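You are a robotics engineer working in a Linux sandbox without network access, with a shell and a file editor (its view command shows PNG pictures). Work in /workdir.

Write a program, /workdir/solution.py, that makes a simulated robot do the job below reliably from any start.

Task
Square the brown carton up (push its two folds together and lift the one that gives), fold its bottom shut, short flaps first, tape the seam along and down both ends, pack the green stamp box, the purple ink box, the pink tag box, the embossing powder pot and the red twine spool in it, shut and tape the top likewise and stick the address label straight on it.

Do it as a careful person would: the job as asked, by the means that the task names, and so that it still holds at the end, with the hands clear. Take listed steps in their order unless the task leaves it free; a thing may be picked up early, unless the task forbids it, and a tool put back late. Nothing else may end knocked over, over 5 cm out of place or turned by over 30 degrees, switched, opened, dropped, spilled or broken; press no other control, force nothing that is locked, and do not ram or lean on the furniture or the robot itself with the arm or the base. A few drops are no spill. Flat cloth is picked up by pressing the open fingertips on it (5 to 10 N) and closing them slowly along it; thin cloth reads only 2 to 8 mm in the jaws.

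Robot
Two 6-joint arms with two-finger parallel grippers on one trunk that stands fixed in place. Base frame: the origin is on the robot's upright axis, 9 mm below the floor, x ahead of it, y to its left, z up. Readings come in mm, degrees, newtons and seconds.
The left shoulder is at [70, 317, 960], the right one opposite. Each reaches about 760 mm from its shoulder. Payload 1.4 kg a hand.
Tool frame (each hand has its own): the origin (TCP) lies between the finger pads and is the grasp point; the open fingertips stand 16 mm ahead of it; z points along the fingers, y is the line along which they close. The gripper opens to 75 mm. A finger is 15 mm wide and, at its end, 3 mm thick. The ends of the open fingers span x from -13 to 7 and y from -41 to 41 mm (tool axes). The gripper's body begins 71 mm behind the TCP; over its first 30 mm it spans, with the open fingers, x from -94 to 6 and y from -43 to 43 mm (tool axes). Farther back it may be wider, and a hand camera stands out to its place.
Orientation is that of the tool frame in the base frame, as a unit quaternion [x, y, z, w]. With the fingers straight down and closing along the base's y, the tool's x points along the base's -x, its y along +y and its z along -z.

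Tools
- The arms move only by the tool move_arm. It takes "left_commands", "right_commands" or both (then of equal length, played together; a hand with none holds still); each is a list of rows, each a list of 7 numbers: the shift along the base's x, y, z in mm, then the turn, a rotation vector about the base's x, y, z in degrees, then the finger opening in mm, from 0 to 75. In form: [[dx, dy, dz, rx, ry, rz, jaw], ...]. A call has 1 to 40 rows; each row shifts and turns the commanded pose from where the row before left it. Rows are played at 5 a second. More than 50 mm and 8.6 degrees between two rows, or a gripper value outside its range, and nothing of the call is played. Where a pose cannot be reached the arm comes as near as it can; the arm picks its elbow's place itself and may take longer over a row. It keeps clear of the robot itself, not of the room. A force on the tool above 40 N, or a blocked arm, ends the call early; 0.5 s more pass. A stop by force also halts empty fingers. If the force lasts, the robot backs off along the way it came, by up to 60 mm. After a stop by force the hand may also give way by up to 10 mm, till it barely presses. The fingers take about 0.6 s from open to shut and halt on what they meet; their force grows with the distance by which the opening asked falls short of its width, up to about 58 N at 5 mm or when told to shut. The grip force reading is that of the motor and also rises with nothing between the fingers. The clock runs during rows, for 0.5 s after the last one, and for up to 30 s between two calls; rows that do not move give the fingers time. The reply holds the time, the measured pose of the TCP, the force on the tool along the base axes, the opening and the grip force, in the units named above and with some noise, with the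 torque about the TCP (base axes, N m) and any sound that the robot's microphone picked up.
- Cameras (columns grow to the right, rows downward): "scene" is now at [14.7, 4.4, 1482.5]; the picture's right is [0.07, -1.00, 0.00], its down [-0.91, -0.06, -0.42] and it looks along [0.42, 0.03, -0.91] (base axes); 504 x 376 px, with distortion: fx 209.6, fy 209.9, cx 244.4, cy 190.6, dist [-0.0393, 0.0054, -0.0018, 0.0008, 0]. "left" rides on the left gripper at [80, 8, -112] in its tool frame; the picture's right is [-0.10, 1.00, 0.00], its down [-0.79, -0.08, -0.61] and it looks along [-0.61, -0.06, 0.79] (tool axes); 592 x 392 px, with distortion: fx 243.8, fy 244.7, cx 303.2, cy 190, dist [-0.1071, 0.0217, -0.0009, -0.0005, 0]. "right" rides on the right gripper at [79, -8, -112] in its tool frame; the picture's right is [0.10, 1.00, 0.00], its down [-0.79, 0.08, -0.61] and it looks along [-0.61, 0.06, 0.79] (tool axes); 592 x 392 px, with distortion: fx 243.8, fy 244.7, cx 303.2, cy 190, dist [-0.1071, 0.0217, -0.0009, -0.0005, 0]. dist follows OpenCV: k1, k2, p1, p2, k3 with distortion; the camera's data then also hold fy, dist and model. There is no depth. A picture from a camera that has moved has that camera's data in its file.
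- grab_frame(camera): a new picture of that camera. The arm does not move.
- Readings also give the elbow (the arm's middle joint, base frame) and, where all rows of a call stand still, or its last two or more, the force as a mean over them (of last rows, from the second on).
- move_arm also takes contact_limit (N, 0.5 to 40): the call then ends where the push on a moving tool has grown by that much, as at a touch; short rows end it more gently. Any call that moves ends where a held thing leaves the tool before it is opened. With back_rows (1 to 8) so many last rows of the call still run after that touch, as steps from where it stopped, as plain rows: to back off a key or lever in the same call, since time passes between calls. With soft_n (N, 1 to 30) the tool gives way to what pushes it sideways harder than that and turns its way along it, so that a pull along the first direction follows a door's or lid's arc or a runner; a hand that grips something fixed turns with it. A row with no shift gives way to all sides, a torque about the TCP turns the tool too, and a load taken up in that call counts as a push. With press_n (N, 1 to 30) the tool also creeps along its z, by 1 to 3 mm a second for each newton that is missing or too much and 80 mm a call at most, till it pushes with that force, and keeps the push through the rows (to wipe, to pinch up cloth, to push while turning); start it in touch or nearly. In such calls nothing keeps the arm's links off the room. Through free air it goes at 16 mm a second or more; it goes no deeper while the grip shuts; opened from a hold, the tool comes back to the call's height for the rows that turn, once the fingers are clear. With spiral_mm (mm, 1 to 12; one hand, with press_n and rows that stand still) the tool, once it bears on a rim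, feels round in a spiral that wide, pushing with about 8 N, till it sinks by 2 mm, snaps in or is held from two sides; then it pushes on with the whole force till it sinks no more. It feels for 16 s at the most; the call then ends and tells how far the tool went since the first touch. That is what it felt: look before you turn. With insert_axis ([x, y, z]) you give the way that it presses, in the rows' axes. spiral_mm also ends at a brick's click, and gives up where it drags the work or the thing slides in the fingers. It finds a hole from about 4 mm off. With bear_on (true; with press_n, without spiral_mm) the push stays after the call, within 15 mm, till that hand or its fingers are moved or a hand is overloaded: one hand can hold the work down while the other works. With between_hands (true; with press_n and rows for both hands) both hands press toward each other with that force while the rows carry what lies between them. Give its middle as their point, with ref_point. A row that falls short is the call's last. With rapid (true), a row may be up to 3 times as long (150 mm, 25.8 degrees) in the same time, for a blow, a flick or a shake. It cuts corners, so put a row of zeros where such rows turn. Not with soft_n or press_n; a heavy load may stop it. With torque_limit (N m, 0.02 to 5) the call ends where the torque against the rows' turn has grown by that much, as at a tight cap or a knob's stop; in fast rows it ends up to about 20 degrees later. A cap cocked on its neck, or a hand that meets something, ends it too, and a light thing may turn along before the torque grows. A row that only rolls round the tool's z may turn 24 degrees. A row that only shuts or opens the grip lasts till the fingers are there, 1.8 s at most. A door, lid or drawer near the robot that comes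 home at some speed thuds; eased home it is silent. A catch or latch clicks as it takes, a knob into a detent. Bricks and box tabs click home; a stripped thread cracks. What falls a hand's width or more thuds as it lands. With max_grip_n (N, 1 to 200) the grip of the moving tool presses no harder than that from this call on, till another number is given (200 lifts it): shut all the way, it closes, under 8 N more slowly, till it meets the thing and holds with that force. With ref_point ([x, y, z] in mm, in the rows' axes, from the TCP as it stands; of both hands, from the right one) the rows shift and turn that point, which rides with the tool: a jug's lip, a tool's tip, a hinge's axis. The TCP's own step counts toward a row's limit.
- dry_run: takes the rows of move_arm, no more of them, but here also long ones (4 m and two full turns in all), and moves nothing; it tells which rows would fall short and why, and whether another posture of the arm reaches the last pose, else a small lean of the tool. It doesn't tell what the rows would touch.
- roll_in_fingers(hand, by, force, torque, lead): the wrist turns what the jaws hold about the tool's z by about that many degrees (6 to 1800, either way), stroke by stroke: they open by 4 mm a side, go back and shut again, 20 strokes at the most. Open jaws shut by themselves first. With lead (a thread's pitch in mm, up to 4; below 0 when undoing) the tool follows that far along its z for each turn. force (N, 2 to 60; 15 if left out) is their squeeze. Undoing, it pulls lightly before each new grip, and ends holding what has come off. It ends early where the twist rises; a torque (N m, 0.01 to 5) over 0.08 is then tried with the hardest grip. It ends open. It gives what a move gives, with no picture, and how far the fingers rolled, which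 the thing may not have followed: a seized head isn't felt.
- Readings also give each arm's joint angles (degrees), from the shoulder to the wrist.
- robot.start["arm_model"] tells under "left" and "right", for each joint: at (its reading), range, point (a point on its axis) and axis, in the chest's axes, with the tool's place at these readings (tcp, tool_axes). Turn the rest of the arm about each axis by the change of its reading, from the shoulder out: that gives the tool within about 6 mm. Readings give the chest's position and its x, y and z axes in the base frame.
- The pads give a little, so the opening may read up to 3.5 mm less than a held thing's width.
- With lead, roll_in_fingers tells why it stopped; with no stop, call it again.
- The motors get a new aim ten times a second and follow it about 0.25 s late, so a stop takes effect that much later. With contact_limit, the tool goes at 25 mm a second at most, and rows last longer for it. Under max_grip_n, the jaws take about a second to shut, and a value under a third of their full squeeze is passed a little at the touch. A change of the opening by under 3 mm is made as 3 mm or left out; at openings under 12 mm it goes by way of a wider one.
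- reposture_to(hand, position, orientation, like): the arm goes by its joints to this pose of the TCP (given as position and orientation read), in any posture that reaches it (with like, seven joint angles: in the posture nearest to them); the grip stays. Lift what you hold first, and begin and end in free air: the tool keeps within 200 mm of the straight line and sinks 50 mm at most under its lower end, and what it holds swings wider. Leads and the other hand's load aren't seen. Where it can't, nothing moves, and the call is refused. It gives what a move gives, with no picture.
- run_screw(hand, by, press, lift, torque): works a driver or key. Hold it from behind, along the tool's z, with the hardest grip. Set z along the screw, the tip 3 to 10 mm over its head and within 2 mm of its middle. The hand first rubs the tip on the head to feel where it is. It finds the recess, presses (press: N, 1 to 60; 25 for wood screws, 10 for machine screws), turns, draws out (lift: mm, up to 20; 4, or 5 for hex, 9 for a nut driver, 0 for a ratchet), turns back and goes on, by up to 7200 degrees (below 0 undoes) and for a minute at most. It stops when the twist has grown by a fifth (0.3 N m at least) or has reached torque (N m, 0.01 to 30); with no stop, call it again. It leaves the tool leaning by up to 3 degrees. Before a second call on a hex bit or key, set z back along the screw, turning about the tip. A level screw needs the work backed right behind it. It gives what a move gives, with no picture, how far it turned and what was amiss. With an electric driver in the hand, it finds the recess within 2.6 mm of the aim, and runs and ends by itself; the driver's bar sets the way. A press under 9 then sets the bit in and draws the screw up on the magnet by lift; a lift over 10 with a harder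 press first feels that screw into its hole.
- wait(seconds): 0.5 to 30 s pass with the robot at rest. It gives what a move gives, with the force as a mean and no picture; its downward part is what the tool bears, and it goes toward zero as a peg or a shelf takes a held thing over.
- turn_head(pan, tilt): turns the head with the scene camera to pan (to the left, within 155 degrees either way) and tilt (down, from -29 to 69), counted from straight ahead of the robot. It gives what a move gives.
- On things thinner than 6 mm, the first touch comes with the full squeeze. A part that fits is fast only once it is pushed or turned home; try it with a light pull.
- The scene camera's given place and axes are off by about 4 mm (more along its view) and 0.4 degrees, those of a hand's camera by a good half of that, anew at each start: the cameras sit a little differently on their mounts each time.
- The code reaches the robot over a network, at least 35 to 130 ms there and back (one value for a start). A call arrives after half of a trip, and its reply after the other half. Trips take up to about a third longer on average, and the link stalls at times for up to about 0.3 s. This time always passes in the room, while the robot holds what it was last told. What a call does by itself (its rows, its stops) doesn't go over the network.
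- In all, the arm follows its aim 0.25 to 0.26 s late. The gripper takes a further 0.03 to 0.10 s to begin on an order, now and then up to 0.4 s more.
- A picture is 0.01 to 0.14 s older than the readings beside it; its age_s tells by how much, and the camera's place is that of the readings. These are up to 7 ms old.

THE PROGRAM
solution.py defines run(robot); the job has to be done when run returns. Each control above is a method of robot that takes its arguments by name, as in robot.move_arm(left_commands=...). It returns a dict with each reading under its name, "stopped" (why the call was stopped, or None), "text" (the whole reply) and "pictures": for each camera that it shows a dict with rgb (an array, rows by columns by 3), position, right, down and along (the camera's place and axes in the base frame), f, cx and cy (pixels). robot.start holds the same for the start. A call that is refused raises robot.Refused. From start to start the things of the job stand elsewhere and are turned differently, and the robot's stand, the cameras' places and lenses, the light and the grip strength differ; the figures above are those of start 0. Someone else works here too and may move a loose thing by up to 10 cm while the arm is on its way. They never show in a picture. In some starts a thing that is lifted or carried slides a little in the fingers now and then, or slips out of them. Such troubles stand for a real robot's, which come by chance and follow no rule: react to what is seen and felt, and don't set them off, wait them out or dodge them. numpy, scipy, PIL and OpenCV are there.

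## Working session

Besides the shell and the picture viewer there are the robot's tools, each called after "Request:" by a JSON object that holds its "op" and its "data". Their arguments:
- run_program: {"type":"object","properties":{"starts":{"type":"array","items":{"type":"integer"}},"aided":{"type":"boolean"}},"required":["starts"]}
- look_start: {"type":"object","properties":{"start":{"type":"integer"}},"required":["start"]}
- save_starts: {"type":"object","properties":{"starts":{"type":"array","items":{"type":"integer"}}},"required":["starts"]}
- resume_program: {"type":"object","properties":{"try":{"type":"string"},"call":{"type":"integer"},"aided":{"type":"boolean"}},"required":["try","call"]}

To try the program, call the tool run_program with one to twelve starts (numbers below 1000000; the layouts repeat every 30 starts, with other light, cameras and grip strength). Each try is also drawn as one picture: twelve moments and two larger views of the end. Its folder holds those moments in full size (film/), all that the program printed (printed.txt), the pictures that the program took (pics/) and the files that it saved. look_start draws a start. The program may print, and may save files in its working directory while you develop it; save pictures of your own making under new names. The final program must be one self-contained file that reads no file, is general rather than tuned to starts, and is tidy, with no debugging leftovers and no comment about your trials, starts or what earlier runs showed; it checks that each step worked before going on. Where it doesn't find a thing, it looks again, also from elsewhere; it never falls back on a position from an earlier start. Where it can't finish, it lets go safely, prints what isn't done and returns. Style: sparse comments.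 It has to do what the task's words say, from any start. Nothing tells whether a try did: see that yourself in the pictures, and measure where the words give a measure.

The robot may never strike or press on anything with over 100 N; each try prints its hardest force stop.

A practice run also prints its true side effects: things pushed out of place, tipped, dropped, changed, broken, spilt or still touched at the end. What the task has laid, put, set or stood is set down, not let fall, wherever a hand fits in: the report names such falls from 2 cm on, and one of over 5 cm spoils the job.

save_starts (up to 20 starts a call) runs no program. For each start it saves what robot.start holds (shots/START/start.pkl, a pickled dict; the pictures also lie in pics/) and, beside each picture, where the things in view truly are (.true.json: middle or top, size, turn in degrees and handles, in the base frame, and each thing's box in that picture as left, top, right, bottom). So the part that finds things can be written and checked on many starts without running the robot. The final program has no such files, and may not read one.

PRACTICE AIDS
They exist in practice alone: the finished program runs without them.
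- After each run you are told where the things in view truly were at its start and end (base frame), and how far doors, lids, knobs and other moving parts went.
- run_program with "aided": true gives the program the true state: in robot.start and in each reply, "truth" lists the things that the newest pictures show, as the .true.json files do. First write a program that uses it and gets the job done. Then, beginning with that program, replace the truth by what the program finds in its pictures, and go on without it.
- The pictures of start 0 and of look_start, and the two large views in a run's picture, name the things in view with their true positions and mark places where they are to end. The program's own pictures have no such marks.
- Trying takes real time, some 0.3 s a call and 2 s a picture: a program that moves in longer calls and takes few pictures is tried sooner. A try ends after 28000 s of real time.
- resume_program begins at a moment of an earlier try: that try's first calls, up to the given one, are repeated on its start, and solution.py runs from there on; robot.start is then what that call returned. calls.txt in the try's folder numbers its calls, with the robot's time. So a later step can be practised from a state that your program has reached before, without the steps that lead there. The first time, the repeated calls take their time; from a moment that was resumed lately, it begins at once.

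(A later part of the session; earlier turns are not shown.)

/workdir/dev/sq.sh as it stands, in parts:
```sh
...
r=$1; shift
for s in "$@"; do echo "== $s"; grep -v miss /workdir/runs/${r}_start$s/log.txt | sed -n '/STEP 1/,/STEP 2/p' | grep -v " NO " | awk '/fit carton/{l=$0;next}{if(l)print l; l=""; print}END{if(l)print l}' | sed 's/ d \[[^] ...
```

Request:
{"op": "run_program", "data": {"starts": [210,213,214,215,216,217,218,229,225,223,220,227], "aided": true}}

```text
start 210: the program ran to its end; ended at 1178 s after 612 calls; force stops 0; side effects: none; picture: runs/100_start210/film.png
truly, at the start (base frame, mm): green stamp box middle [577.0, 557.0, 767.0], turned -91.0 degrees; brown carton inside top [423.0, 256.0, 824.0], turned -70.0 degrees; purple ink box middle [489.0, 559.0, 765.0], turned -91.0 degrees; pink tag box middle [399.0, 561.0, 763.0], turned -91.0 degrees; embossing powder pot middle [533.0, 476.0, 771.0], turned -91.0 degrees; red twine spool middle [438.0, 478.0, 772.0], turned -91.0 degrees; address label middle [540.0, -255.0, 821.0], turned -82.0 degrees; brown carton back bottom flap middle [434.0, 100.0, 757.0], turned to 0.0 degrees (shut 90.0, open 0.0); red tape gun middle [529.0, -58.0, 775.0], turned 1.0 degrees; brown carton front bottom flap middle [382.0, 241.0, 748.0], turned to 0.0 degrees (shut 90.0, open 0.0); brown carton back wall middle [517.0, 131.0, 757.0], turned to 178.0 degrees (shut 90.0, open 0.0); brown carton left bottom flap middle [375.0, 270.0, 754.0], turned to 0.0 degrees (shut 90.0, open 0.0); order goods board middle [484.0, 523.0, 751.0], turned -91.0 degrees; brown carton left wall middle [455.0, 300.0, 754.0], turned to 2.0 degrees (shut 90.0, open 0.0); label feeder middle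 [566.0, -252.0, 783.0], turned -82.0 degrees; brown carton back top flap middle [601.0, 162.0, 757.0], turned to 0.0 degrees (shut 90.0, open 0.0)
truly, at the end (base frame, mm): brown carton middle [498.0, 75.0, 799.0], turned -140.0 degrees; address label middle [467.0, 108.0, 851.0], turned -50.0 degrees; brown carton right top flap middle [396.0, 90.0, 845.0], turned to 89.7 degrees (shut 90.0, open 0.0); brown carton back top flap middle [423.0, 163.0, 849.0], turned to 89.8 degrees (shut 90.0, open 0.0)
truly, parts that move: brown carton back bottom flap turns from 90 (shut) to 0 (open) degrees: 0 at the start, 0 to 90.6 on the way, 89.9 at the end; brown carton front bottom flap turns from 90 (shut) to 0 (open) degrees: 0 at the start, 0 to 90.3 on the way, 90 at the end; brown carton back wall turns from 90 (shut) to 0 (open) degrees: 178 at the start, 45 to 178 on the way, 90.2 at the end; brown carton left bottom flap turns from 90 (shut) to 0 (open) degrees: 0 at the start, 0 to 99.4 on the way, 89.7 at the end; brown carton left wall turns from 90 (shut) to 0 (open) degrees: 2 at the start, 2 to 112.3 on the way, 89.8 at the end; brown carton back top flap turns from 90 (shut) to 0 (open) degrees: 0 at the start, -1.4 to 90.7 on the way, 89.8 at the end; brown carton left top flap turns from 90 (shut) to 0 (open) degrees: 0 at the start, -95.5 to 95.2 on the way, 89.7 at the end; brown carton front top flap turns from 90 (shut) to 0 (open) degrees: 0 at the start, 0 to 90.3 on the way, 89.9 at the end
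reached 10 612 1177.3

start 213: the program ran to its end; ended at 622 s after 340 calls; force stops 0; side effects: order inks is still touched; picture: runs/100_start213/film.png
truly, at the start (base frame, mm): brown carton middle [496.0, 45.0, 735.0], turned -99.0 degrees; green stamp box middle [675.0, 266.0, 754.0], turned -155.0 degrees; brown carton inside top [452.0, 52.0, 811.0], turned -99.0 degrees; purple ink box middle [638.0, 346.0, 752.0], turned -155.0 degrees; pink tag box middle [600.0, 427.0, 750.0], turned -155.0 degrees; embossing powder pot middle [583.0, 269.0, 758.0], turned -155.0 degrees; red twine spool middle [543.0, 356.0, 759.0], turned -155.0 degrees; address label middle [478.0, -461.0, 808.0], turned -98.0 degrees; brown carton back bottom flap middle [385.0, -90.0, 744.0], turned to 0.0 degrees (shut 90.0, open 0.0); brown carton front bottom flap middle [408.0, 58.0, 735.0], turned to 0.0 degrees (shut 90.0, open 0.0); brown carton left bottom flap middle [417.0, 88.0, 741.0], turned to 0.0 degrees (shut 90.0, open 0.0); brown carton back wall middle [473.0, -103.0, 744.0], turned to 178.0 degrees (shut 90.0, open 0.0); brown carton left wall middle [501.0, 74.0, 741.0], turned to 2.0 degrees (shut 90.0, open 0.0); brown carton back top flap middle [560.0, -117.0, 744.0], turned to 0.0 degrees (shut 90.0, open 0.0); brown carton front top flap middle [584.0, 31.0, 735.0], turned to 0.0 degrees (shut 90.0, open 0.0); brown carton left top flap middle [585.0, 61.0, 741.0], turned to 0.0 degrees (shut 90.0, open 0.0)
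truly, at the end (base frame, mm): brown carton middle [377.0, 9.0, 785.0], turned 58.0 degrees; green stamp box middle [675.0, 266.0, 754.0], turned -155.0 degrees; brown carton inside top [443.0, -31.0, 741.0], turned 58.0 degrees; purple ink box middle [633.0, 345.0, 816.0], turned -155.0 degrees; pink tag box middle [601.0, 427.0, 750.0], turned -155.0 degrees; embossing powder pot middle [583.0, 269.0, 758.0], turned -155.0 degrees; red twine spool middle [544.0, 356.0, 759.0], turned -155.0 degrees; address label middle [478.0, -461.0, 808.0], turned -98.0 degrees; order goods board middle [604.0, 334.0, 738.0], turned -155.0 degrees; yellow t-shirt middle [881.0, 380.0, 755.0], its own corners (two of the hem, then the upper outer ends) [[847.0, 337.0, 735.0], [826.0, 402.0, 735.0], [860.0, 432.0, 734.0], [936.0, 292.0, 734.0]], the middle of its top edge [878.0, 410.0, 763.0], 29% lying open; brown carton right top flap middle [513.0, 84.0, 858.0], turned to -47.1 degrees (shut 90.0, open 0.0); brown carton right wall middle [499.0, 60.0, 785.0], turned to 89.8 degrees (shut 90.0, open 0.0); brown carton right bottom flap middle [479.0, 27.0, 738.0], turned to 89.7 degrees (shut 90.0, open 0.0); brown carton left top flap middle [372.0, -146.0, 858.0], turned to -48.1 degrees (shut 90.0, open 0.0); brown carton front top flap middle [378.0, 9.0, 874.0], turned to 1.3 degrees (shut 90.0, open 0.0); brown carton front bottom flap middle [410.0, -11.0, 735.0], turned to 90.0 degrees (shut 90.0, open 0.0)
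truly, parts that move: brown carton back bottom flap turns from 90 (shut) to 0 (open) degrees: 0 at the start, -1.5 to 90.7 on the way, 90 at the end; brown carton front bottom flap turns from 90 (shut) to 0 (open) degrees: 0 at the start, -1.2 to 90.3 on the way, 90 at the end; brown carton left bottom flap turns from 90 (shut) to 0 (open) degrees: 0 at the start, 0 to 102.7 on the way, 89.7 at the end; brown carton back wall turns from 90 (shut) to 0 (open) degrees: 178 at the start, 45 to 178 on the way, 90.2 at the end; brown carton left wall turns from 90 (shut) to 0 (open) degrees: 2 at the start, 2 to 110 on the way, 89.8 at the end; brown carton back top flap turns from 90 (shut) to 0 (open) degrees: 0 at the start, -1.4 to 0.7 on the way, 0.4 at the end; brown carton front top flap turns from 90 (shut) to 0 (open) degrees: 0 at the start, 0 to 5.6 on the way, 1.3 at the end; brown carton left top flap turns from 90 (shut) to 0 (open) degrees: 0 at the start, -95.7 to 0 on the way, -48.1 at the end
FAILED 6 340 Failed('the purple ink box cannot be set down')

start 214: the program ran to its end; ended at 1149 s after 616 calls; force stops 0; side effects: none; picture: runs/100_start214/film.png
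truly, at the start (base frame, mm): brown carton middle [403.0, 88.0, 747.0], turned -82.0 degrees; green stamp box middle [360.0, 466.0, 766.0], turned 18.0 degrees; brown carton inside top [358.0, 82.0, 824.0], turned -82.0 degrees; purple ink box middle [388.0, 383.0, 764.0], turned 18.0 degrees; pink tag box middle [416.0, 297.0, 762.0], turned 18.0 degrees; embossing powder pot middle [451.0, 452.0, 770.0], turned 18.0 degrees; red twine spool middle [481.0, 362.0, 771.0], turned 18.0 degrees; address label middle [437.0, -414.0, 821.0], turned -76.0 degrees; brown carton back bottom flap middle [335.0, -72.0, 756.0], turned to 0.0 degrees (shut 90.0, open 0.0); brown carton front bottom flap middle [315.0, 76.0, 747.0], turned to 0.0 degrees (shut 90.0, open 0.0); brown carton left bottom flap middle [314.0, 107.0, 754.0], turned to 0.0 degrees (shut 90.0, open 0.0); brown carton back wall middle [423.0, -60.0, 756.0], turned to 178.0 degrees (shut 90.0, open 0.0); brown carton left wall middle [399.0, 118.0, 754.0], turned to 2.0 degrees (shut 90.0, open 0.0); brown carton back top flap middle [511.0, -48.0, 756.0], turned to 0.0 degrees (shut 90.0, open 0.0); brown carton front top flap middle [491.0, 100.0, 747.0], turned to 0.0 degrees (shut 90.0, open 0.0); brown carton left top flap middle [483.0, 129.0, 754.0], turned to 0.0 degrees (shut 90.0, open 0.0)
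truly, at the end (base frame, mm): brown carton middle [499.0, -36.0, 798.0], turned -147.0 degrees; address label middle [472.0, -3.0, 851.0], turned -57.0 degrees; brown carton back top flap middle [436.0, 60.0, 849.0], turned to 89.8 degrees (shut 90.0, open 0.0)
truly, parts that move: brown carton back bottom flap turns from 90 (shut) to 0 (open) degrees: 0 at the start, -1.6 to 90.5 on the way, 89.9 at the end; brown carton front bottom flap turns from 90 (shut) to 0 (open) degrees: 0 at the start, -1.3 to 90.3 on the way, 89.9 at the end; brown carton left bottom flap turns from 90 (shut) to 0 (open) degrees: 0 at the start, 0 to 95.8 on the way, 89.7 at the end; brown carton back wall turns from 90 (shut) to 0 (open) degrees: 178 at the start, 45 to 178 on the way, 90.2 at the end; brown carton left wall turns from 90 (shut) to 0 (open) degrees: 2 at the start, 2 to 135 on the way, 89.8 at the end; brown carton back top flap turns from 90 (shut) to 0 (open) degrees: 0 at the start, -1.1 to 90.8 on the way, 89.8 at the end; brown carton front top flap turns from 90 (shut) to 0 (open) degrees: 0 at the start, -0.5 to 90.3 on the way, 90.1 at the end; brown carton left top flap turns from 90 (shut) to 0 (open) degrees: 0 at the start, -93.1 to 97.3 on the way, 89.8 at the end
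reached 10 616 1148.5

start 215: the program ran to its end; ended at 1071 s after 584 calls; force stops 0; side effects: none; picture: runs/100_start215/film.png
truly, at the start (base frame, mm): brown carton middle [468.0, 102.0, 746.0], turned -87.0 degrees; green stamp box middle [534.0, 429.0, 765.0], turned -69.0 degrees; brown carton inside top [424.0, 99.0, 823.0], turned -87.0 degrees; purple ink box middle [452.0, 397.0, 763.0], turned -69.0 degrees; pink tag box middle [368.0, 365.0, 761.0], turned -69.0 degrees; embossing powder pot middle [524.0, 337.0, 769.0], turned -69.0 degrees; red twine spool middle [436.0, 303.0, 770.0], turned -69.0 degrees; address label middle [555.0, -414.0, 819.0], turned -68.0 degrees; brown carton back bottom flap middle [387.0, -53.0, 755.0], turned to 0.0 degrees (shut 90.0, open 0.0); brown carton front bottom flap middle [380.0, 97.0, 746.0], turned to 0.0 degrees (shut 90.0, open 0.0); brown carton left bottom flap middle [382.0, 127.0, 753.0], turned to 0.0 degrees (shut 90.0, open 0.0); brown carton back wall middle [476.0, -48.0, 755.0], turned to 178.0 degrees (shut 90.0, open 0.0); brown carton left wall middle [467.0, 132.0, 753.0], turned to 2.0 degrees (shut 90.0, open 0.0); brown carton back top flap middle [565.0, -43.0, 755.0], turned to 0.0 degrees (shut 90.0, open 0.0); red tape gun middle [499.0, -247.0, 773.0], turned 8.0 degrees; order goods board middle [461.0, 362.0, 749.0], turned -69.0 degrees
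truly, at the end (base frame, mm): brown carton middle [509.0, -47.0, 797.0], turned -149.0 degrees; address label middle [484.0, -9.0, 850.0], turned -58.0 degrees
truly, parts that move: brown carton back bottom flap turns from 90 (shut) to 0 (open) degrees: 0 at the start, -1.5 to 90.5 on the way, 89.9 at the end; brown carton front bottom flap turns from 90 (shut) to 0 (open) degrees: 0 at the start, -1.4 to 90.3 on the way, 89.9 at the end; brown carton left bottom flap turns from 90 (shut) to 0 (open) degrees: 0 at the start, 0 to 97.3 on the way, 89.7 at the end; brown carton back wall turns from 90 (shut) to 0 (open) degrees: 178 at the start, 45 to 178 on the way, 90.2 at the end; brown carton left wall turns from 90 (shut) to 0 (open) degrees: 2 at the start, 2 to 110.8 on the way, 89.8 at the end; brown carton back top flap turns from 90 (shut) to 0 (open) degrees: 0 at the start, -1.2 to 90.8 on the way, 89.6 at the end; brown carton left top flap turns from 90 (shut) to 0 (open) degrees: 0 at the start, -92.7 to 97.3 on the way, 89.8 at the end; brown carton front top flap turns from 90 (shut) to 0 (open) degrees: 0 at the start, -0.1 to 90.3 on the way, 90.1 at the end
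reached 10 584 1070.2

start 216: the program ran to its end; ended at 1106 s after 588 calls; force stops 0; side effects: none; picture: runs/100_start216/film.png
truly, at the start (base frame, mm): brown carton middle [517.0, 223.0, 748.0], turned -86.0 degrees; green stamp box middle [484.0, 424.0, 767.0], turned -162.0 degrees; brown carton inside top [472.0, 220.0, 824.0], turned -86.0 degrees; purple ink box middle [457.0, 507.0, 765.0], turned -162.0 degrees; pink tag box middle [428.0, 593.0, 763.0], turned -162.0 degrees; embossing powder pot middle [393.0, 438.0, 771.0], turned -162.0 degrees; red twine spool middle [363.0, 528.0, 772.0], turned -162.0 degrees; address label middle [579.0, -264.0, 821.0], turned -85.0 degrees; brown carton back bottom flap middle [438.0, 67.0, 757.0], turned to 0.0 degrees (shut 90.0, open 0.0); order goods board middle [421.0, 500.0, 751.0], turned -162.0 degrees; brown carton front bottom flap middle [428.0, 217.0, 748.0], turned to 0.0 degrees (shut 90.0, open 0.0); brown carton left bottom flap middle [430.0, 247.0, 754.0], turned to 0.0 degrees (shut 90.0, open 0.0); brown carton back wall middle [527.0, 74.0, 757.0], turned to 178.0 degrees (shut 90.0, open 0.0); red tape gun middle [535.0, -114.0, 775.0], turned 1.0 degrees; brown carton left wall middle [514.0, 253.0, 754.0], turned to 2.0 degrees (shut 90.0, open 0.0); brown carton back top flap middle [615.0, 80.0, 757.0], turned to 0.0 degrees (shut 90.0, open 0.0)
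truly, at the end (base frame, mm): brown carton middle [494.0, 12.0, 798.0], turned -146.0 degrees; address label middle [468.0, 46.0, 851.0], turned -56.0 degrees; brown carton back top flap middle [430.0, 108.0, 849.0], turned to 90.1 degrees (shut 90.0, open 0.0); brown carton right top flap middle [394.0, 38.0, 845.0], turned to 89.8 degrees (shut 90.0, open 0.0)
truly, parts that move: brown carton back bottom flap turns from 90 (shut) to 0 (open) degrees: 0 at the start, -1.5 to 90.5 on the way, 89.9 at the end; brown carton front bottom flap turns from 90 (shut) to 0 (open) degrees: 0 at the start, -1.2 to 90.3 on the way, 89.9 at the end; brown carton left bottom flap turns from 90 (shut) to 0 (open) degrees: 0 at the start, 0 to 97.8 on the way, 89.7 at the end; brown carton back wall turns from 90 (shut) to 0 (open) degrees: 178 at the start, 45 to 178 on the way, 90.3 at the end; brown carton left wall turns from 90 (shut) to 0 (open) degrees: 2 at the start, 2 to 135 on the way, 89.7 at the end; brown carton back top flap turns from 90 (shut) to 0 (open) degrees: 0 at the start, -1.2 to 90.8 on the way, 90.1 at the end; brown carton left top flap turns from 90 (shut) to 0 (open) degrees: 0 at the start, -96.7 to 97.9 on the way, 89.8 at the end; brown carton front top flap turns from 90 (shut) to 0 (open) degrees: 0 at the start, 0 to 90.3 on the way, 90.1 at the end
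reached 10 588 1105.3

start 217: the program ran to its end; ended at 1171 s after 627 calls; force stops 0; side effects: none; picture: runs/100_start217/film.png
truly, at the start (base frame, mm): brown carton middle [467.0, 240.0, 746.0], turned 30.0 degrees; green stamp box middle [468.0, 586.0, 765.0], turned -88.0 degrees; brown carton inside top [489.0, 201.0, 823.0], turned 30.0 degrees; purple ink box middle [380.0, 582.0, 763.0], turned -88.0 degrees; pink tag box middle [290.0, 578.0, 761.0], turned -88.0 degrees; embossing powder pot middle [430.0, 502.0, 769.0], turned -88.0 degrees; red twine spool middle [335.0, 498.0, 770.0], turned -88.0 degrees; address label middle [579.0, -161.0, 819.0], turned -79.0 degrees; brown carton left top flap middle [398.0, 298.0, 752.0], turned to 0.0 degrees (shut 90.0, open 0.0); brown carton front top flap middle [422.0, 317.0, 746.0], turned to 0.0 degrees (shut 90.0, open 0.0); brown carton left wall middle [440.0, 225.0, 752.0], turned to 2.0 degrees (shut 90.0, open 0.0); brown carton left bottom flap middle [483.0, 151.0, 752.0], turned to 0.0 degrees (shut 90.0, open 0.0); order goods board middle [378.0, 546.0, 749.0], turned -88.0 degrees; brown carton back top flap middle [552.0, 392.0, 755.0], turned to 0.0 degrees (shut 90.0, open 0.0); brown carton front bottom flap middle [511.0, 163.0, 746.0], turned to 0.0 degrees (shut 90.0, open 0.0); red tape gun middle [560.0, -16.0, 773.0], turned 17.0 degrees
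truly, at the end (base frame, mm): brown carton middle [495.0, 102.0, 797.0], turned -138.0 degrees; address label middle [458.0, 134.0, 850.0], turned -48.0 degrees; brown carton right top flap middle [393.0, 113.0, 843.0], turned to 89.8 degrees (shut 90.0, open 0.0); brown carton back top flap middle [418.0, 187.0, 847.0], turned to 89.6 degrees (shut 90.0, open 0.0); brown carton front top flap middle [470.0, 130.0, 847.0], turned to 90.1 degrees (shut 90.0, open 0.0)
truly, parts that move: brown carton left top flap turns from 90 (shut) to 0 (open) degrees: 0 at the start, -97.5 to 97.3 on the way, 89.8 at the end; brown carton front top flap turns from 90 (shut) to 0 (open) degrees: 0 at the start, 0 to 90.3 on the way, 90.1 at the end; brown carton left wall turns from 90 (shut) to 0 (open) degrees: 2 at the start, 2 to 135 on the way, 89.8 at the end; brown carton left bottom flap turns from 90 (shut) to 0 (open) degrees: 0 at the start, 0 to 98.8 on the way, 89.7 at the end; brown carton back top flap turns from 90 (shut) to 0 (open) degrees: 0 at the start, -1.6 to 90.8 on the way, 89.6 at the end; brown carton front bottom flap turns from 90 (shut) to 0 (open) degrees: 0 at the start, -0.6 to 90.3 on the way, 90 at the end; brown carton back wall turns from 90 (shut) to 0 (open) degrees: 178 at the start, 45 to 178 on the way, 90.2 at the end; brown carton back bottom flap turns from 90 (shut) to 0 (open) degrees: 0 at the start, -1.5 to 90.5 on the way, 90 at the end
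reached 10 627 1170.3

start 218: the program ran to its end; ended at 883 s after 476 calls; force stops 0; side effects: none; picture: runs/100_start218/film.png
truly, at the start (base frame, mm): brown carton middle [405.0, -13.0, 741.0], turned -36.0 degrees; green stamp box middle [569.0, 233.0, 760.0], turned -179.0 degrees; brown carton inside top [379.0, -49.0, 817.0], turned -36.0 degrees; purple ink box middle [568.0, 321.0, 758.0], turned -179.0 degrees; pink tag box middle [566.0, 411.0, 756.0], turned -179.0 degrees; embossing powder pot middle [486.0, 274.0, 764.0], turned -179.0 degrees; red twine spool middle [485.0, 369.0, 765.0], turned -179.0 degrees; address label middle [427.0, -459.0, 814.0], turned -93.0 degrees; brown carton left bottom flap middle [331.0, -63.0, 747.0], turned to 0.0 degrees (shut 90.0, open 0.0); brown carton front bottom flap middle [353.0, -84.0, 741.0], turned to 0.0 degrees (shut 90.0, open 0.0); brown carton left wall middle [381.0, 5.0, 747.0], turned to 2.0 degrees (shut 90.0, open 0.0); brown carton back bottom flap middle [474.0, -173.0, 750.0], turned to 0.0 degrees (shut 90.0, open 0.0); red tape gun middle [403.0, -268.0, 768.0], turned -21.0 degrees; brown carton left top flap middle [431.0, 74.0, 747.0], turned to 0.0 degrees (shut 90.0, open 0.0); brown carton front top flap middle [458.0, 59.0, 741.0], turned to 0.0 degrees (shut 90.0, open 0.0); brown carton back wall middle [526.0, -101.0, 750.0], turned to 178.0 degrees (shut 90.0, open 0.0)
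truly, at the end (base frame, mm): brown carton middle [334.0, -107.0, 791.0], turned 66.0 degrees; green stamp box middle [404.0, -129.0, 760.0], turned 67.0 degrees; brown carton inside top [405.0, -137.0, 747.0], turned 66.0 degrees; purple ink box middle [464.0, -118.0, 759.0], turned -111.0 degrees; pink tag box middle [432.0, -195.0, 757.0], turned 65.0 degrees; embossing powder pot middle [370.0, -189.0, 765.0], turned 163.0 degrees; red twine spool middle [425.0, -70.0, 766.0], turned 74.0 degrees; address label middle [427.0, -459.0, 814.0], turned -93.0 degrees; brown carton back top flap middle [475.0, -168.0, 880.0], turned to 0.7 degrees (shut 90.0, open 0.0); brown carton front top flap middle [335.0, -107.0, 880.0], turned to 0.8 degrees (shut 90.0, open 0.0); brown carton right top flap middle [456.0, -21.0, 871.0], turned to -31.7 degrees (shut 90.0, open 0.0); brown carton left top flap middle [376.0, -202.0, 852.0], turned to 69.5 degrees (shut 90.0, open 0.0); brown carton back wall middle [475.0, -168.0, 791.0], turned to 90.2 degrees (shut 90.0, open 0.0); brown carton left wall middle [362.0, -235.0, 791.0], turned to 89.8 degrees (shut 90.0, open 0.0); brown carton right wall middle [448.0, -39.0, 791.0], turned to 89.8 degrees (shut 90.0, open 0.0); brown carton back bottom flap middle [440.0, -153.0, 741.0], turned to 90.0 degrees (shut 90.0, open 0.0)
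truly, parts that move: brown carton left bottom flap turns from 90 (shut) to 0 (open) degrees: 0 at the start, 0 to 97.9 on the way, 89.7 at the end; brown carton front bottom flap turns from 90 (shut) to 0 (open) degrees: 0 at the start, -1.3 to 90.3 on the way, 90 at the end; brown carton left wall turns from 90 (shut) to 0 (open) degrees: 2 at the start, 2 to 135 on the way, 89.8 at the end; brown carton back bottom flap turns from 90 (shut) to 0 (open) degrees: 0 at the start, -1.5 to 90.5 on the way, 90 at the end; brown carton left top flap turns from 90 (shut) to 0 (open) degrees: 0 at the start, -93.1 to 69.5 on the way, 69.5 at the end; brown carton front top flap turns from 90 (shut) to 0 (open) degrees: 0 at the start, -1 to 5.1 on the way, 0.8 at the end; brown carton back wall turns from 90 (shut) to 0 (open) degrees: 178 at the start, 45 to 178 on the way, 90.2 at the end; brown carton back top flap turns from 90 (shut) to 0 (open) degrees: 0 at the start, -1.1 to 0.9 on the way, 0.7 at the end
FAILED 7 476 Failed('the short flaps do not stay folded')

start 229: the program ran to its end; ended at 1076 s after 575 calls; force stops 0; side effects: none; picture: runs/100_start229/film.png
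truly, at the start (base frame, mm): brown carton middle [368.0, 172.0, 746.0], turned -106.0 degrees; green stamp box middle [423.0, 560.0, 765.0], turned -3.0 degrees; brown carton inside top [325.0, 184.0, 823.0], turned -106.0 degrees; purple ink box middle [418.0, 472.0, 763.0], turned -3.0 degrees; pink tag box middle [414.0, 382.0, 761.0], turned -3.0 degrees; embossing powder pot middle [502.0, 514.0, 769.0], turned -3.0 degrees; red twine spool middle [498.0, 419.0, 770.0], turned -3.0 degrees; address label middle [396.0, -319.0, 819.0], turned -107.0 degrees; brown carton back bottom flap middle [242.0, 52.0, 755.0], turned to 0.0 degrees (shut 90.0, open 0.0); brown carton right bottom flap middle [238.0, 22.0, 749.0], turned to -0.0 degrees (shut 90.0, open 0.0); brown carton back wall middle [328.0, 28.0, 755.0], turned to 178.0 degrees (shut 90.0, open 0.0); brown carton back top flap middle [413.0, 4.0, 755.0], turned to 0.0 degrees (shut 90.0, open 0.0); brown carton front bottom flap middle [283.0, 196.0, 746.0], turned to 0.0 degrees (shut 90.0, open 0.0); brown carton left bottom flap middle [295.0, 224.0, 752.0], turned to 0.0 degrees (shut 90.0, open 0.0); brown carton left wall middle [376.0, 201.0, 752.0], turned to 2.0 degrees (shut 90.0, open 0.0); red tape gun middle [431.0, -143.0, 773.0], turned 2.0 degrees
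truly, at the end (base frame, mm): brown carton middle [344.0, 83.0, 797.0], turned 84.0 degrees; green stamp box middle [406.0, 71.0, 765.0], turned 81.0 degrees; purple ink box middle [472.0, 110.0, 764.0], turned -94.0 degrees; pink tag box middle [468.0, 26.0, 762.0], turned 84.0 degrees; red twine spool middle [400.0, 4.0, 772.0], turned 5.0 degrees; address label middle [396.0, -319.0, 819.0], turned -107.0 degrees; brown carton back top flap middle [497.0, 69.0, 885.0], turned to 1.5 degrees (shut 90.0, open 0.0); brown carton left top flap middle [414.0, 5.0, 858.0], turned to 68.4 degrees (shut 90.0, open 0.0); brown carton right top flap middle [428.0, 147.0, 857.0], turned to 69.1 degrees (shut 90.0, open 0.0); brown carton front top flap middle [344.0, 83.0, 886.0], turned to -0.4 degrees (shut 90.0, open 0.0); brown carton back wall middle [497.0, 69.0, 797.0], turned to 90.4 degrees (shut 90.0, open 0.0); brown carton left wall middle [410.0, -30.0, 797.0], turned to 89.6 degrees (shut 90.0, open 0.0); brown carton right wall middle [432.0, 182.0, 797.0], turned to 89.6 degrees (shut 90.0, open 0.0); brown carton left bottom flap middle [414.0, 8.0, 750.0], turned to 89.7 degrees (shut 90.0, open 0.0); brown carton back bottom flap middle [459.0, 72.0, 746.0], turned to 89.8 degrees (shut 90.0, open 0.0); red tape gun middle [451.0, -172.0, 773.0], turned -32.0 degrees
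truly, parts that move: brown carton back bottom flap turns from 90 (shut) to 0 (open) degrees: 0 at the start, -1.5 to 90.5 on the way, 89.8 at the end; brown carton right bottom flap turns from 90 (shut) to 0 (open) degrees: -0 at the start, -0 to 96.8 on the way, 89.7 at the end; brown carton back wall turns from 90 (shut) to 0 (open) degrees: 178 at the start, 45 to 178 on the way, 90.4 at the end; brown carton back top flap turns from 90 (shut) to 0 (open) degrees: 0 at the start, -3.4 to 1.9 on the way, 1.5 at the end; brown carton front bottom flap turns from 90 (shut) to 0 (open) degrees: 0 at the start, -0.6 to 90.3 on the way, 90 at the end; brown carton left bottom flap turns from 90 (shut) to 0 (open) degrees: 0 at the start, 0 to 96.7 on the way, 89.7 at the end; brown carton left wall turns from 90 (shut) to 0 (open) degrees: 2 at the start, 2 to 109.3 on the way, 89.6 at the end; brown carton left top flap turns from 90 (shut) to 0 (open) degrees: 0 at the start, -94.6 to 103.8 on the way, 68.4 at the end
FAILED 7 575 Failed('the long flaps do not stay folded')

start 225: the program ran to its end; ended at 1124 s after 588 calls; force stops 0; side effects: none; picture: runs/100_start225/film.png
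truly, at the start (base frame, mm): brown carton middle [489.0, 58.0, 750.0], turned -95.0 degrees; green stamp box middle [514.0, 416.0, 770.0], turned -1.0 degrees; brown carton inside top [444.0, 62.0, 827.0], turned -95.0 degrees; purple ink box middle [512.0, 328.0, 768.0], turned -1.0 degrees; pink tag box middle [511.0, 238.0, 766.0], turned -1.0 degrees; embossing powder pot middle [595.0, 373.0, 774.0], turned -1.0 degrees; red twine spool middle [594.0, 278.0, 775.0], turned -1.0 degrees; address label middle [493.0, -458.0, 824.0], turned -85.0 degrees; brown carton back bottom flap middle [386.0, -83.0, 760.0], turned to 0.0 degrees (shut 90.0, open 0.0); brown carton front bottom flap middle [400.0, 66.0, 750.0], turned to 0.0 degrees (shut 90.0, open 0.0); brown carton left bottom flap middle [407.0, 96.0, 757.0], turned to 0.0 degrees (shut 90.0, open 0.0); brown carton back wall middle [474.0, -92.0, 760.0], turned to 178.0 degrees (shut 90.0, open 0.0); brown carton left wall middle [492.0, 88.0, 757.0], turned to 2.0 degrees (shut 90.0, open 0.0); brown carton back top flap middle [563.0, -100.0, 760.0], turned to 0.0 degrees (shut 90.0, open 0.0); brown carton front top flap middle [577.0, 49.0, 750.0], turned to 0.0 degrees (shut 90.0, open 0.0); brown carton left top flap middle [576.0, 79.0, 757.0], turned to 0.0 degrees (shut 90.0, open 0.0)
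truly, at the end (base frame, mm): brown carton middle [509.0, -54.0, 802.0], turned -149.0 degrees; address label middle [482.0, -15.0, 855.0], turned -59.0 degrees; brown carton right top flap middle [410.0, -24.0, 848.0], turned to 89.7 degrees (shut 90.0, open 0.0)
truly, parts that move: brown carton back bottom flap turns from 90 (shut) to 0 (open) degrees: 0 at the start, -1.5 to 90.5 on the way, 89.8 at the end; brown carton front bottom flap turns from 90 (shut) to 0 (open) degrees: 0 at the start, -0.3 to 90.3 on the way, 89.8 at the end; brown carton left bottom flap turns from 90 (shut) to 0 (open) degrees: 0 at the start, 0 to 98.4 on the way, 89.7 at the end; brown carton back wall turns from 90 (shut) to 0 (open) degrees: 178 at the start, 45 to 178 on the way, 90.2 at the end; brown carton left wall turns from 90 (shut) to 0 (open) degrees: 2 at the start, 2 to 110.9 on the way, 89.8 at the end; brown carton back top flap turns from 90 (shut) to 0 (open) degrees: 0 at the start, -1.2 to 90.7 on the way, 89.4 at the end; brown carton front top flap turns from 90 (shut) to 0 (open) degrees: 0 at the start, 0 to 90.3 on the way, 89.9 at the end; brown carton left top flap turns from 90 (shut) to 0 (open) degrees: 0 at the start, -93.4 to 96.2 on the way, 89.7 at the end
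reached 10 588 1123.3

start 223: the program ran to its end; ended at 1129 s after 623 calls; force stops 0; side effects: none; picture: runs/100_start223/film.png
truly, at the start (base frame, mm): brown carton middle [517.0, 171.0, 740.0], turned -77.0 degrees; green stamp box middle [516.0, 579.0, 759.0], turned -13.0 degrees; brown carton inside top [474.0, 161.0, 817.0], turned -77.0 degrees; purple ink box middle [496.0, 494.0, 757.0], turned -13.0 degrees; pink tag box middle [475.0, 406.0, 755.0], turned -13.0 degrees; embossing powder pot middle [586.0, 520.0, 763.0], turned -13.0 degrees; red twine spool middle [565.0, 427.0, 764.0], turned -13.0 degrees; address label middle [624.0, -340.0, 813.0], turned -65.0 degrees; brown carton back bottom flap middle [464.0, 5.0, 749.0], turned to 0.0 degrees (shut 90.0, open 0.0); brown carton right bottom flap middle [474.0, -23.0, 743.0], turned to -0.0 degrees (shut 90.0, open 0.0); brown carton front bottom flap middle [431.0, 152.0, 740.0], turned to 0.0 degrees (shut 90.0, open 0.0); brown carton left bottom flap middle [428.0, 182.0, 747.0], turned to 0.0 degrees (shut 90.0, open 0.0); brown carton back wall middle [550.0, 25.0, 749.0], turned to 178.0 degrees (shut 90.0, open 0.0); brown carton left wall middle [511.0, 200.0, 747.0], turned to 2.0 degrees (shut 90.0, open 0.0); red tape gun middle [584.0, -148.0, 767.0], turned 2.0 degrees; brown carton back top flap middle [637.0, 44.0, 749.0], turned to 0.0 degrees (shut 90.0, open 0.0)
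truly, at the end (base frame, mm): brown carton middle [531.0, -30.0, 791.0], turned -148.0 degrees; address label middle [496.0, 0.0, 844.0], turned -58.0 degrees
truly, parts that move: brown carton back bottom flap turns from 90 (shut) to 0 (open) degrees: 0 at the start, 0 to 90.6 on the way, 90 at the end; brown carton right bottom flap turns from 90 (shut) to 0 (open) degrees: -0 at the start, -0 to 100.3 on the way, 89.7 at the end; brown carton front bottom flap turns from 90 (shut) to 0 (open) degrees: 0 at the start, -0.8 to 90.3 on the way, 90 at the end; brown carton left bottom flap turns from 90 (shut) to 0 (open) degrees: 0 at the start, 0 to 100.7 on the way, 89.7 at the end; brown carton back wall turns from 90 (shut) to 0 (open) degrees: 178 at the start, 45 to 178 on the way, 90.5 at the end; brown carton left wall turns from 90 (shut) to 0 (open) degrees: 2 at the start, 2 to 135 on the way, 89.5 at the end; brown carton back top flap turns from 90 (shut) to 0 (open) degrees: 0 at the start, -1.5 to 90.6 on the way, 89.5 at the end; brown carton left top flap turns from 90 (shut) to 0 (open) degrees: 0 at the start, -96.3 to 97.3 on the way, 89.7 at the end
reached 10 623 1128.4

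start 220: the program ran to its end; ended at 1177 s after 618 calls; force stops 0; side effects: none; picture: runs/100_start220/film.png
truly, at the start (base frame, mm): brown carton middle [480.0, 193.0, 746.0], turned -84.0 degrees; green stamp box middle [481.0, 388.0, 766.0], turned 139.0 degrees; brown carton inside top [435.0, 189.0, 823.0], turned -84.0 degrees; purple ink box middle [538.0, 455.0, 764.0], turned 139.0 degrees; pink tag box middle [597.0, 523.0, 762.0], turned 139.0 degrees; embossing powder pot middle [446.0, 474.0, 770.0], turned 139.0 degrees; red twine spool middle [508.0, 545.0, 771.0], turned 139.0 degrees; address label middle [510.0, -332.0, 820.0], turned -94.0 degrees; brown carton back bottom flap middle [406.0, 36.0, 756.0], turned to 0.0 degrees (shut 90.0, open 0.0); order goods board middle [514.0, 481.0, 750.0], turned 139.0 degrees; brown carton front bottom flap middle [391.0, 185.0, 746.0], turned to 0.0 degrees (shut 90.0, open 0.0); brown carton back wall middle [494.0, 44.0, 756.0], turned to 178.0 degrees (shut 90.0, open 0.0); brown carton left bottom flap middle [392.0, 215.0, 753.0], turned to 0.0 degrees (shut 90.0, open 0.0); red tape gun middle [470.0, -142.0, 774.0], turned -10.0 degrees; brown carton left wall middle [477.0, 223.0, 753.0], turned to 2.0 degrees (shut 90.0, open 0.0); brown carton back top flap middle [583.0, 53.0, 756.0], turned to 0.0 degrees (shut 90.0, open 0.0)
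truly, at the end (base frame, mm): brown carton middle [492.0, 1.0, 798.0], turned -146.0 degrees; address label middle [470.0, 40.0, 850.0], turned -56.0 degrees
truly, parts that move: brown carton back bottom flap turns from 90 (shut) to 0 (open) degrees: 0 at the start, -1.5 to 90.6 on the way, 89.6 at the end; brown carton front bottom flap turns from 90 (shut) to 0 (open) degrees: 0 at the start, -1.1 to 90.3 on the way, 90 at the end; brown carton back wall turns from 90 (shut) to 0 (open) degrees: 178 at the start, 45 to 178 on the way, 90.3 at the end; brown carton left bottom flap turns from 90 (shut) to 0 (open) degrees: 0 at the start, 0 to 99.3 on the way, 89.7 at the end; brown carton left wall turns from 90 (shut) to 0 (open) degrees: 2 at the start, 2 to 108.5 on the way, 89.7 at the end; brown carton back top flap turns from 90 (shut) to 0 (open) degrees: 0 at the start, -1.5 to 90.9 on the way, 89.9 at the end; brown carton left top flap turns from 90 (shut) to 0 (open) degrees: 0 at the start, -96.1 to 99.5 on the way, 89.7 at the end; brown carton front top flap turns from 90 (shut) to 0 (open) degrees: 0 at the start, -0.4 to 90.3 on the way, 89.9 at the end
reached 10 618 1176.3

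start 227: the program ran to its end; ended at 1236 s after 623 calls; force stops 0; side effects: none; picture: runs/100_start227/film.png
truly, at the start (base frame, mm): green stamp box middle [250.0, 568.0, 755.0], turned 8.0 degrees; brown carton inside top [305.0, 191.0, 812.0], turned -102.0 degrees; purple ink box middle [263.0, 481.0, 753.0], turned 8.0 degrees; pink tag box middle [276.0, 392.0, 751.0], turned 8.0 degrees; embossing powder pot middle [337.0, 538.0, 759.0], turned 8.0 degrees; red twine spool middle [351.0, 444.0, 760.0], turned 8.0 degrees; address label middle [467.0, -315.0, 809.0], turned -102.0 degrees; brown carton back bottom flap middle [231.0, 53.0, 745.0], turned to 0.0 degrees (shut 90.0, open 0.0); brown carton back wall middle [318.0, 35.0, 745.0], turned to 178.0 degrees (shut 90.0, open 0.0); brown carton left bottom flap middle [271.0, 228.0, 742.0], turned to 0.0 degrees (shut 90.0, open 0.0); brown carton front bottom flap middle [261.0, 200.0, 736.0], turned to 0.0 degrees (shut 90.0, open 0.0); brown carton back top flap middle [405.0, 17.0, 745.0], turned to 0.0 degrees (shut 90.0, open 0.0); brown carton left wall middle [354.0, 211.0, 742.0], turned to 2.0 degrees (shut 90.0, open 0.0); order goods board middle [299.0, 482.0, 739.0], turned 8.0 degrees; brown carton left top flap middle [438.0, 194.0, 742.0], turned to 0.0 degrees (shut 90.0, open 0.0); brown carton front top flap middle [435.0, 164.0, 736.0], turned to 0.0 degrees (shut 90.0, open 0.0)
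truly, at the end (base frame, mm): brown carton middle [507.0, 15.0, 786.0], turned -140.0 degrees; address label middle [475.0, 48.0, 839.0], turned -49.0 degrees
truly, parts that move: brown carton back bottom flap turns from 90 (shut) to 0 (open) degrees: 0 at the start, -1.5 to 90.5 on the way, 89.9 at the end; brown carton back wall turns from 90 (shut) to 0 (open) degrees: 178 at the start, 45 to 178 on the way, 90.2 at the end; brown carton left bottom flap turns from 90 (shut) to 0 (open) degrees: 0 at the start, 0 to 96 on the way, 89.7 at the end; brown carton front bottom flap turns from 90 (shut) to 0 (open) degrees: 0 at the start, -1.4 to 90.3 on the way, 89.9 at the end; brown carton back top flap turns from 90 (shut) to 0 (open) degrees: 0 at the start, -0.8 to 90.6 on the way, 90.1 at the end; brown carton left wall turns from 90 (shut) to 0 (open) degrees: 2 at the start, 2 to 135 on the way, 89.8 at the end; brown carton left top flap turns from 90 (shut) to 0 (open) degrees: 0 at the start, -93.7 to 94.2 on the way, 89.8 at the end; brown carton front top flap turns from 90 (shut) to 0 (open) degrees: 0 at the start, -0.1 to 90.3 on the way, 90.1 at the end
reached 10 623 1235.6
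```

```bash
cd /workdir; f(){ grep -v miss runs/100_start$1/log.txt | sed -n "/STEP $2/,\$p" | sed 's/ d \[[^]]*\]//; s/ t[0-9]* */ /' | grep -v '^ ' | cut -c1-150; }; echo == 213; f 213 6 | tail -16; echo == 218; f 218 7 | head -14; echo == 229; f 229 7 | head -22; grep "TROUBLE\|stopped\|laying\|shift gun" runs/100_start229/log.txt | cut -c1-140
```

```text
== 213
311 gripped 37.30 [1.6 1.7 1.5]
316 set [9.9 0.2 19.2] 37.20
319 gauge 0.19 [0.2 -0.2 -1.3 -0.3 27.9 -0.3]
319 TROUBLE the purple ink box cannot be set down
323 set [3.8 0.1 18.6] 37.00
326 gauge 0.13 [3.8 -0.1 2.4 0.2 -25.3 0.2]
326 TROUBLE the purple ink box cannot be set down
330 set [2.8 1.3 18.3] 37.10
333 gauge 0.14 [4.6 -0.4 3.1 0.4 -20.6 -0.3]
333 TROUBLE the purple ink box cannot be set down
337 set [1.9 1 18.3] 37.10
340 gauge 0.23 [8.4 -0.2 8.8 -0.2 -8.8 -0.5]
340 TROUBLE the purple ink box cannot be set down
340 FAILED Traceback (most recent call last):
<run_path>.Failed: he purple ink box cannot be set down

== 218
444 STEP 7 fold its top shut
446 fit carton ok 0.74 [431.6 -36.5 738.1 60.2 0.6 -48 0.7 -44.2 -1.5] [436.0, -38.0, 747.0] 61 LT=-46 RT=-66
447 short [-13.2 44.6 35.8] [-5.6 -56.9 43 ] 102.09
452 fit carton ok 0.63 [494.2 48.4 736.9 55.1 0.1 25.3 -0.9 -39.7 0.9] [496.0, 47.0, 747.0] 55 FB=90 LT=-40 RT=-66
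454 fit carton ok 0.59 [492.1 48.6 738.4 55.3 -0.7 24.8 0.2 -37.5 -0.5] [496.0, 47.0, 747.0] 55 FB=90 LT=-40 RT=-66
455 short [-6.6 59 37.6] [-6 -60.2 41.9] 119.34
460 fit carton ok 0.72 [502.9 63.5 735.2 57.3 -0.3 -66.5 1.2 67.1 -1 ] [505.0, 63.0, 747.0] 57 BB=90 LT=69 RT=-66
462 fit carton ok 0.72 [501.1 63.4 737.7 56.7 0.2 -68 1.2 67.2 -0.3] BB=90 LT=69 RT=-66
463 short [-12.7 43.8 30.8] [-4.7 -55.6 22 ] 100.15
468 fit carton ok 0.81 [448.1 -39.5 736 63.2 0.2 -42.1 1.4 69 -0.7] [449.0, -40.0, 747.0] 63 BB=90 LT=69 RT=-41
470 fit carton ok 0.81 [446 -38.8 738 62.7 0.2 -41.3 1 69 -0.5] [449.0, -40.0, 747.0] 63 BB=90 LT=69 RT=-41
471 short [-11.6 55.7 36.4] [-4.7 -54.6 22.9] 111.31
476 fit carton ok 0.76 [403 -136.3 736.6 66.6 0 -32.1 2.4 69.1 -0.7] [405.0, -137.0, 747.0] 66 BB=90 LT=69 RT=-31
476 FAILED Traceback (most recent call last):
== 229
479 STEP 7 fold its top shut
481 fit carton ok 0.66 [425 26.4 741.4 57.6 -0.7 -49.3 -2.3 -44.5 0.7] [428.0, 26.0, 752.0] 57 FB=90 LT=-46 RT=-47
482 short [-11.4 60.9 34.2] [-2.6 -53.3 43.9] 114.90
487 fit carton ok 0.72 [425.4 27.6 738.5 58.3 0 66.8 1 68.2 -1 ] [427.0, 26.0, 752.0] 58 LT=68 RT=69
489 fit carton ok 0.77 [423.8 27.3 740.9 57.9 0.5 67.5 0.7 69.2 -0.2] LT=68 RT=69
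492 clamp [-2.1 109.8 -1.4] [2.4 -110.1 0.2]
494 fit carton ok 0.81 [442.4 80 741 96.6 0.4 67.3 1.4 68.6 -0.7] [447.0, 79.0, 752.0] 97 LT=68 RT=69
498 fit carton ok 0.80 [445.8 80.6 737.9 96.7 -0 67 1.3 68 -1.5] [447.0, 79.0, 752.0] 97 BB=89 LT=68 RT=69
502 holder [-29.6 1.2 -11.2]
504 long [21.3 -118.3 2 ]
509 fit carton ok 0.75 [411.1 93.7 738.7 80.3 -0.1 67.7 0.9 84.1 -2.4] BB=89 LT=68 RT=69
511 fit carton ok 0.76 [410.7 92.9 741.6 79.9 -0 67.7 -0.1 83.9 -1.6] BB=89 LT=68 RT=69
514 clamp [-0.9 110.8 -1 ] [2.9 -110.4 0.6]
516 fit carton ok 0.80 [442.2 80 741.2 96.8 0.1 67.7 1 84.1 -2 ] [446.0, 79.0, 752.0] 97 LT=68 RT=69
520 fit carton ok 0.79 [445.4 80.4 738 96.7 -0 67.5 1 83.5 -2.9] [446.0, 79.0, 752.0] 97 BB=89 LT=68 RT=69
524 holder [-31.5 8.2 -10.8]
526 long [33 -122 3.8]
531 fit carton ok 0.73 [418.7 76 739.2 84.2 0.2 67.6 1.6 82.1 0.2] BB=89 LT=68 RT=69
533 fit carton ok 0.78 [419.3 76 740.8 83.9 -0.1 68 0.7 82 0.2] BB=89 LT=68 RT=69
536 clamp [-1.6 110.5 -1.6] [2.5 -109.7 -0.6]
538 fit carton ok 0.81 [443.4 81 740.8 96.1 -0 67.9 1 81.8 0.7] [448.0, 80.0, 752.0] 96 BB=89 LT=68 RT=69
542 fit carton ok 0.80 [446.6 81.4 738.3 96.1 -0.1 67.5 0.7 80.5 0.3] BB=89 LT=68 RT=69
266 t481   laying 0 [353.6 -139.1 767.9] [0 0 -31.9] 0
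328 t599   laying 0 [353.6 -139.1 767.9] [0 0 -31.9] 0
```

```bash
cd /workdir; f(){ grep -v miss runs/100_start$1/log.txt | sed -n "/STEP $2/,\$p" | sed 's/ t[0-9]* */ /' | grep -v '^ ' | cut -c1-170; }; f 213 6 | grep -v "fit carton" | head -12; grep "fit tape gun" runs/100_start229/log.txt | cut -c1-150 | head -5; ls runs/100_start213 | grep "^g3\|^f30" | tr '\n' ' '; python3 - <<'E'
import cv2,numpy as np
d='/workdir/runs/100_start213/'
cv2.imwrite('/workdir/v/m.png',np.hstack([cv2.imread(d+n) for n in ('g319.jpg','g340.jpg')]))
E
```

```text
281 STEP 6 pack the goods
281 place 4.15 [-12 -24 0 0]
286 clamp [1.4 111 5.1] [7.8 -108.9 2 ]
306 fit purple ink box ok 0.54 [632.1 347.2 732.9 24.7] d [0.6 -0.5 0.4 -0 ] [([638.0, 346.0, 752.0], -155.0)]
306 plan purple ink box 17.08 [0 -25 0] [-140.7 180.6 -1.2]
311 gripped 37.30 [1.6 1.7 1.5]
316 set [9.9 0.2 19.2] 37.20
319 gauge 0.19 [0.2 -0.2 -1.3 -0.3 27.9 -0.3]
319 TROUBLE the purple ink box cannot be set down
323 set [3.8 0.1 18.6] 37.00
326 gauge 0.13 [3.8 -0.1 2.4 0.2 -25.3 0.2]
326 TROUBLE the purple ink box cannot be set down
59 t50   fit tape gun ok 0.73 [336.3 -162 769 1.3] d [71 37 -2.1 1.3] 
232 t417   fit tape gun ok 0.48 [353.6 -139.1 767.9 -31.9] d [17.1 23.9 -0.9 -34.2] [([352.0, -137.0, 773.0], -33.0)]
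235 t419   fit tape gun ok 0.51 [353.4 -138.5 768.5 -32.7] d [-0.1 0.6 0.6 -0.8] [([352.0, -137.0, 773.0], -33.0)]
299 t547   fit tape gun ok 0.52 [363.9 -138.9 768.3 -31.2] d [10.3 0.2 0.4 0.8] [([363.0, -138.0, 773.0], -32.0)]
f304_carton.jpg f304_carton.pkl f306_purple.jpg f306_purple.pkl g319.jpg g319.pkl g326.jpg g326.pkl g333.jpg g333.pkl g340.jpg g340.pkl 
```

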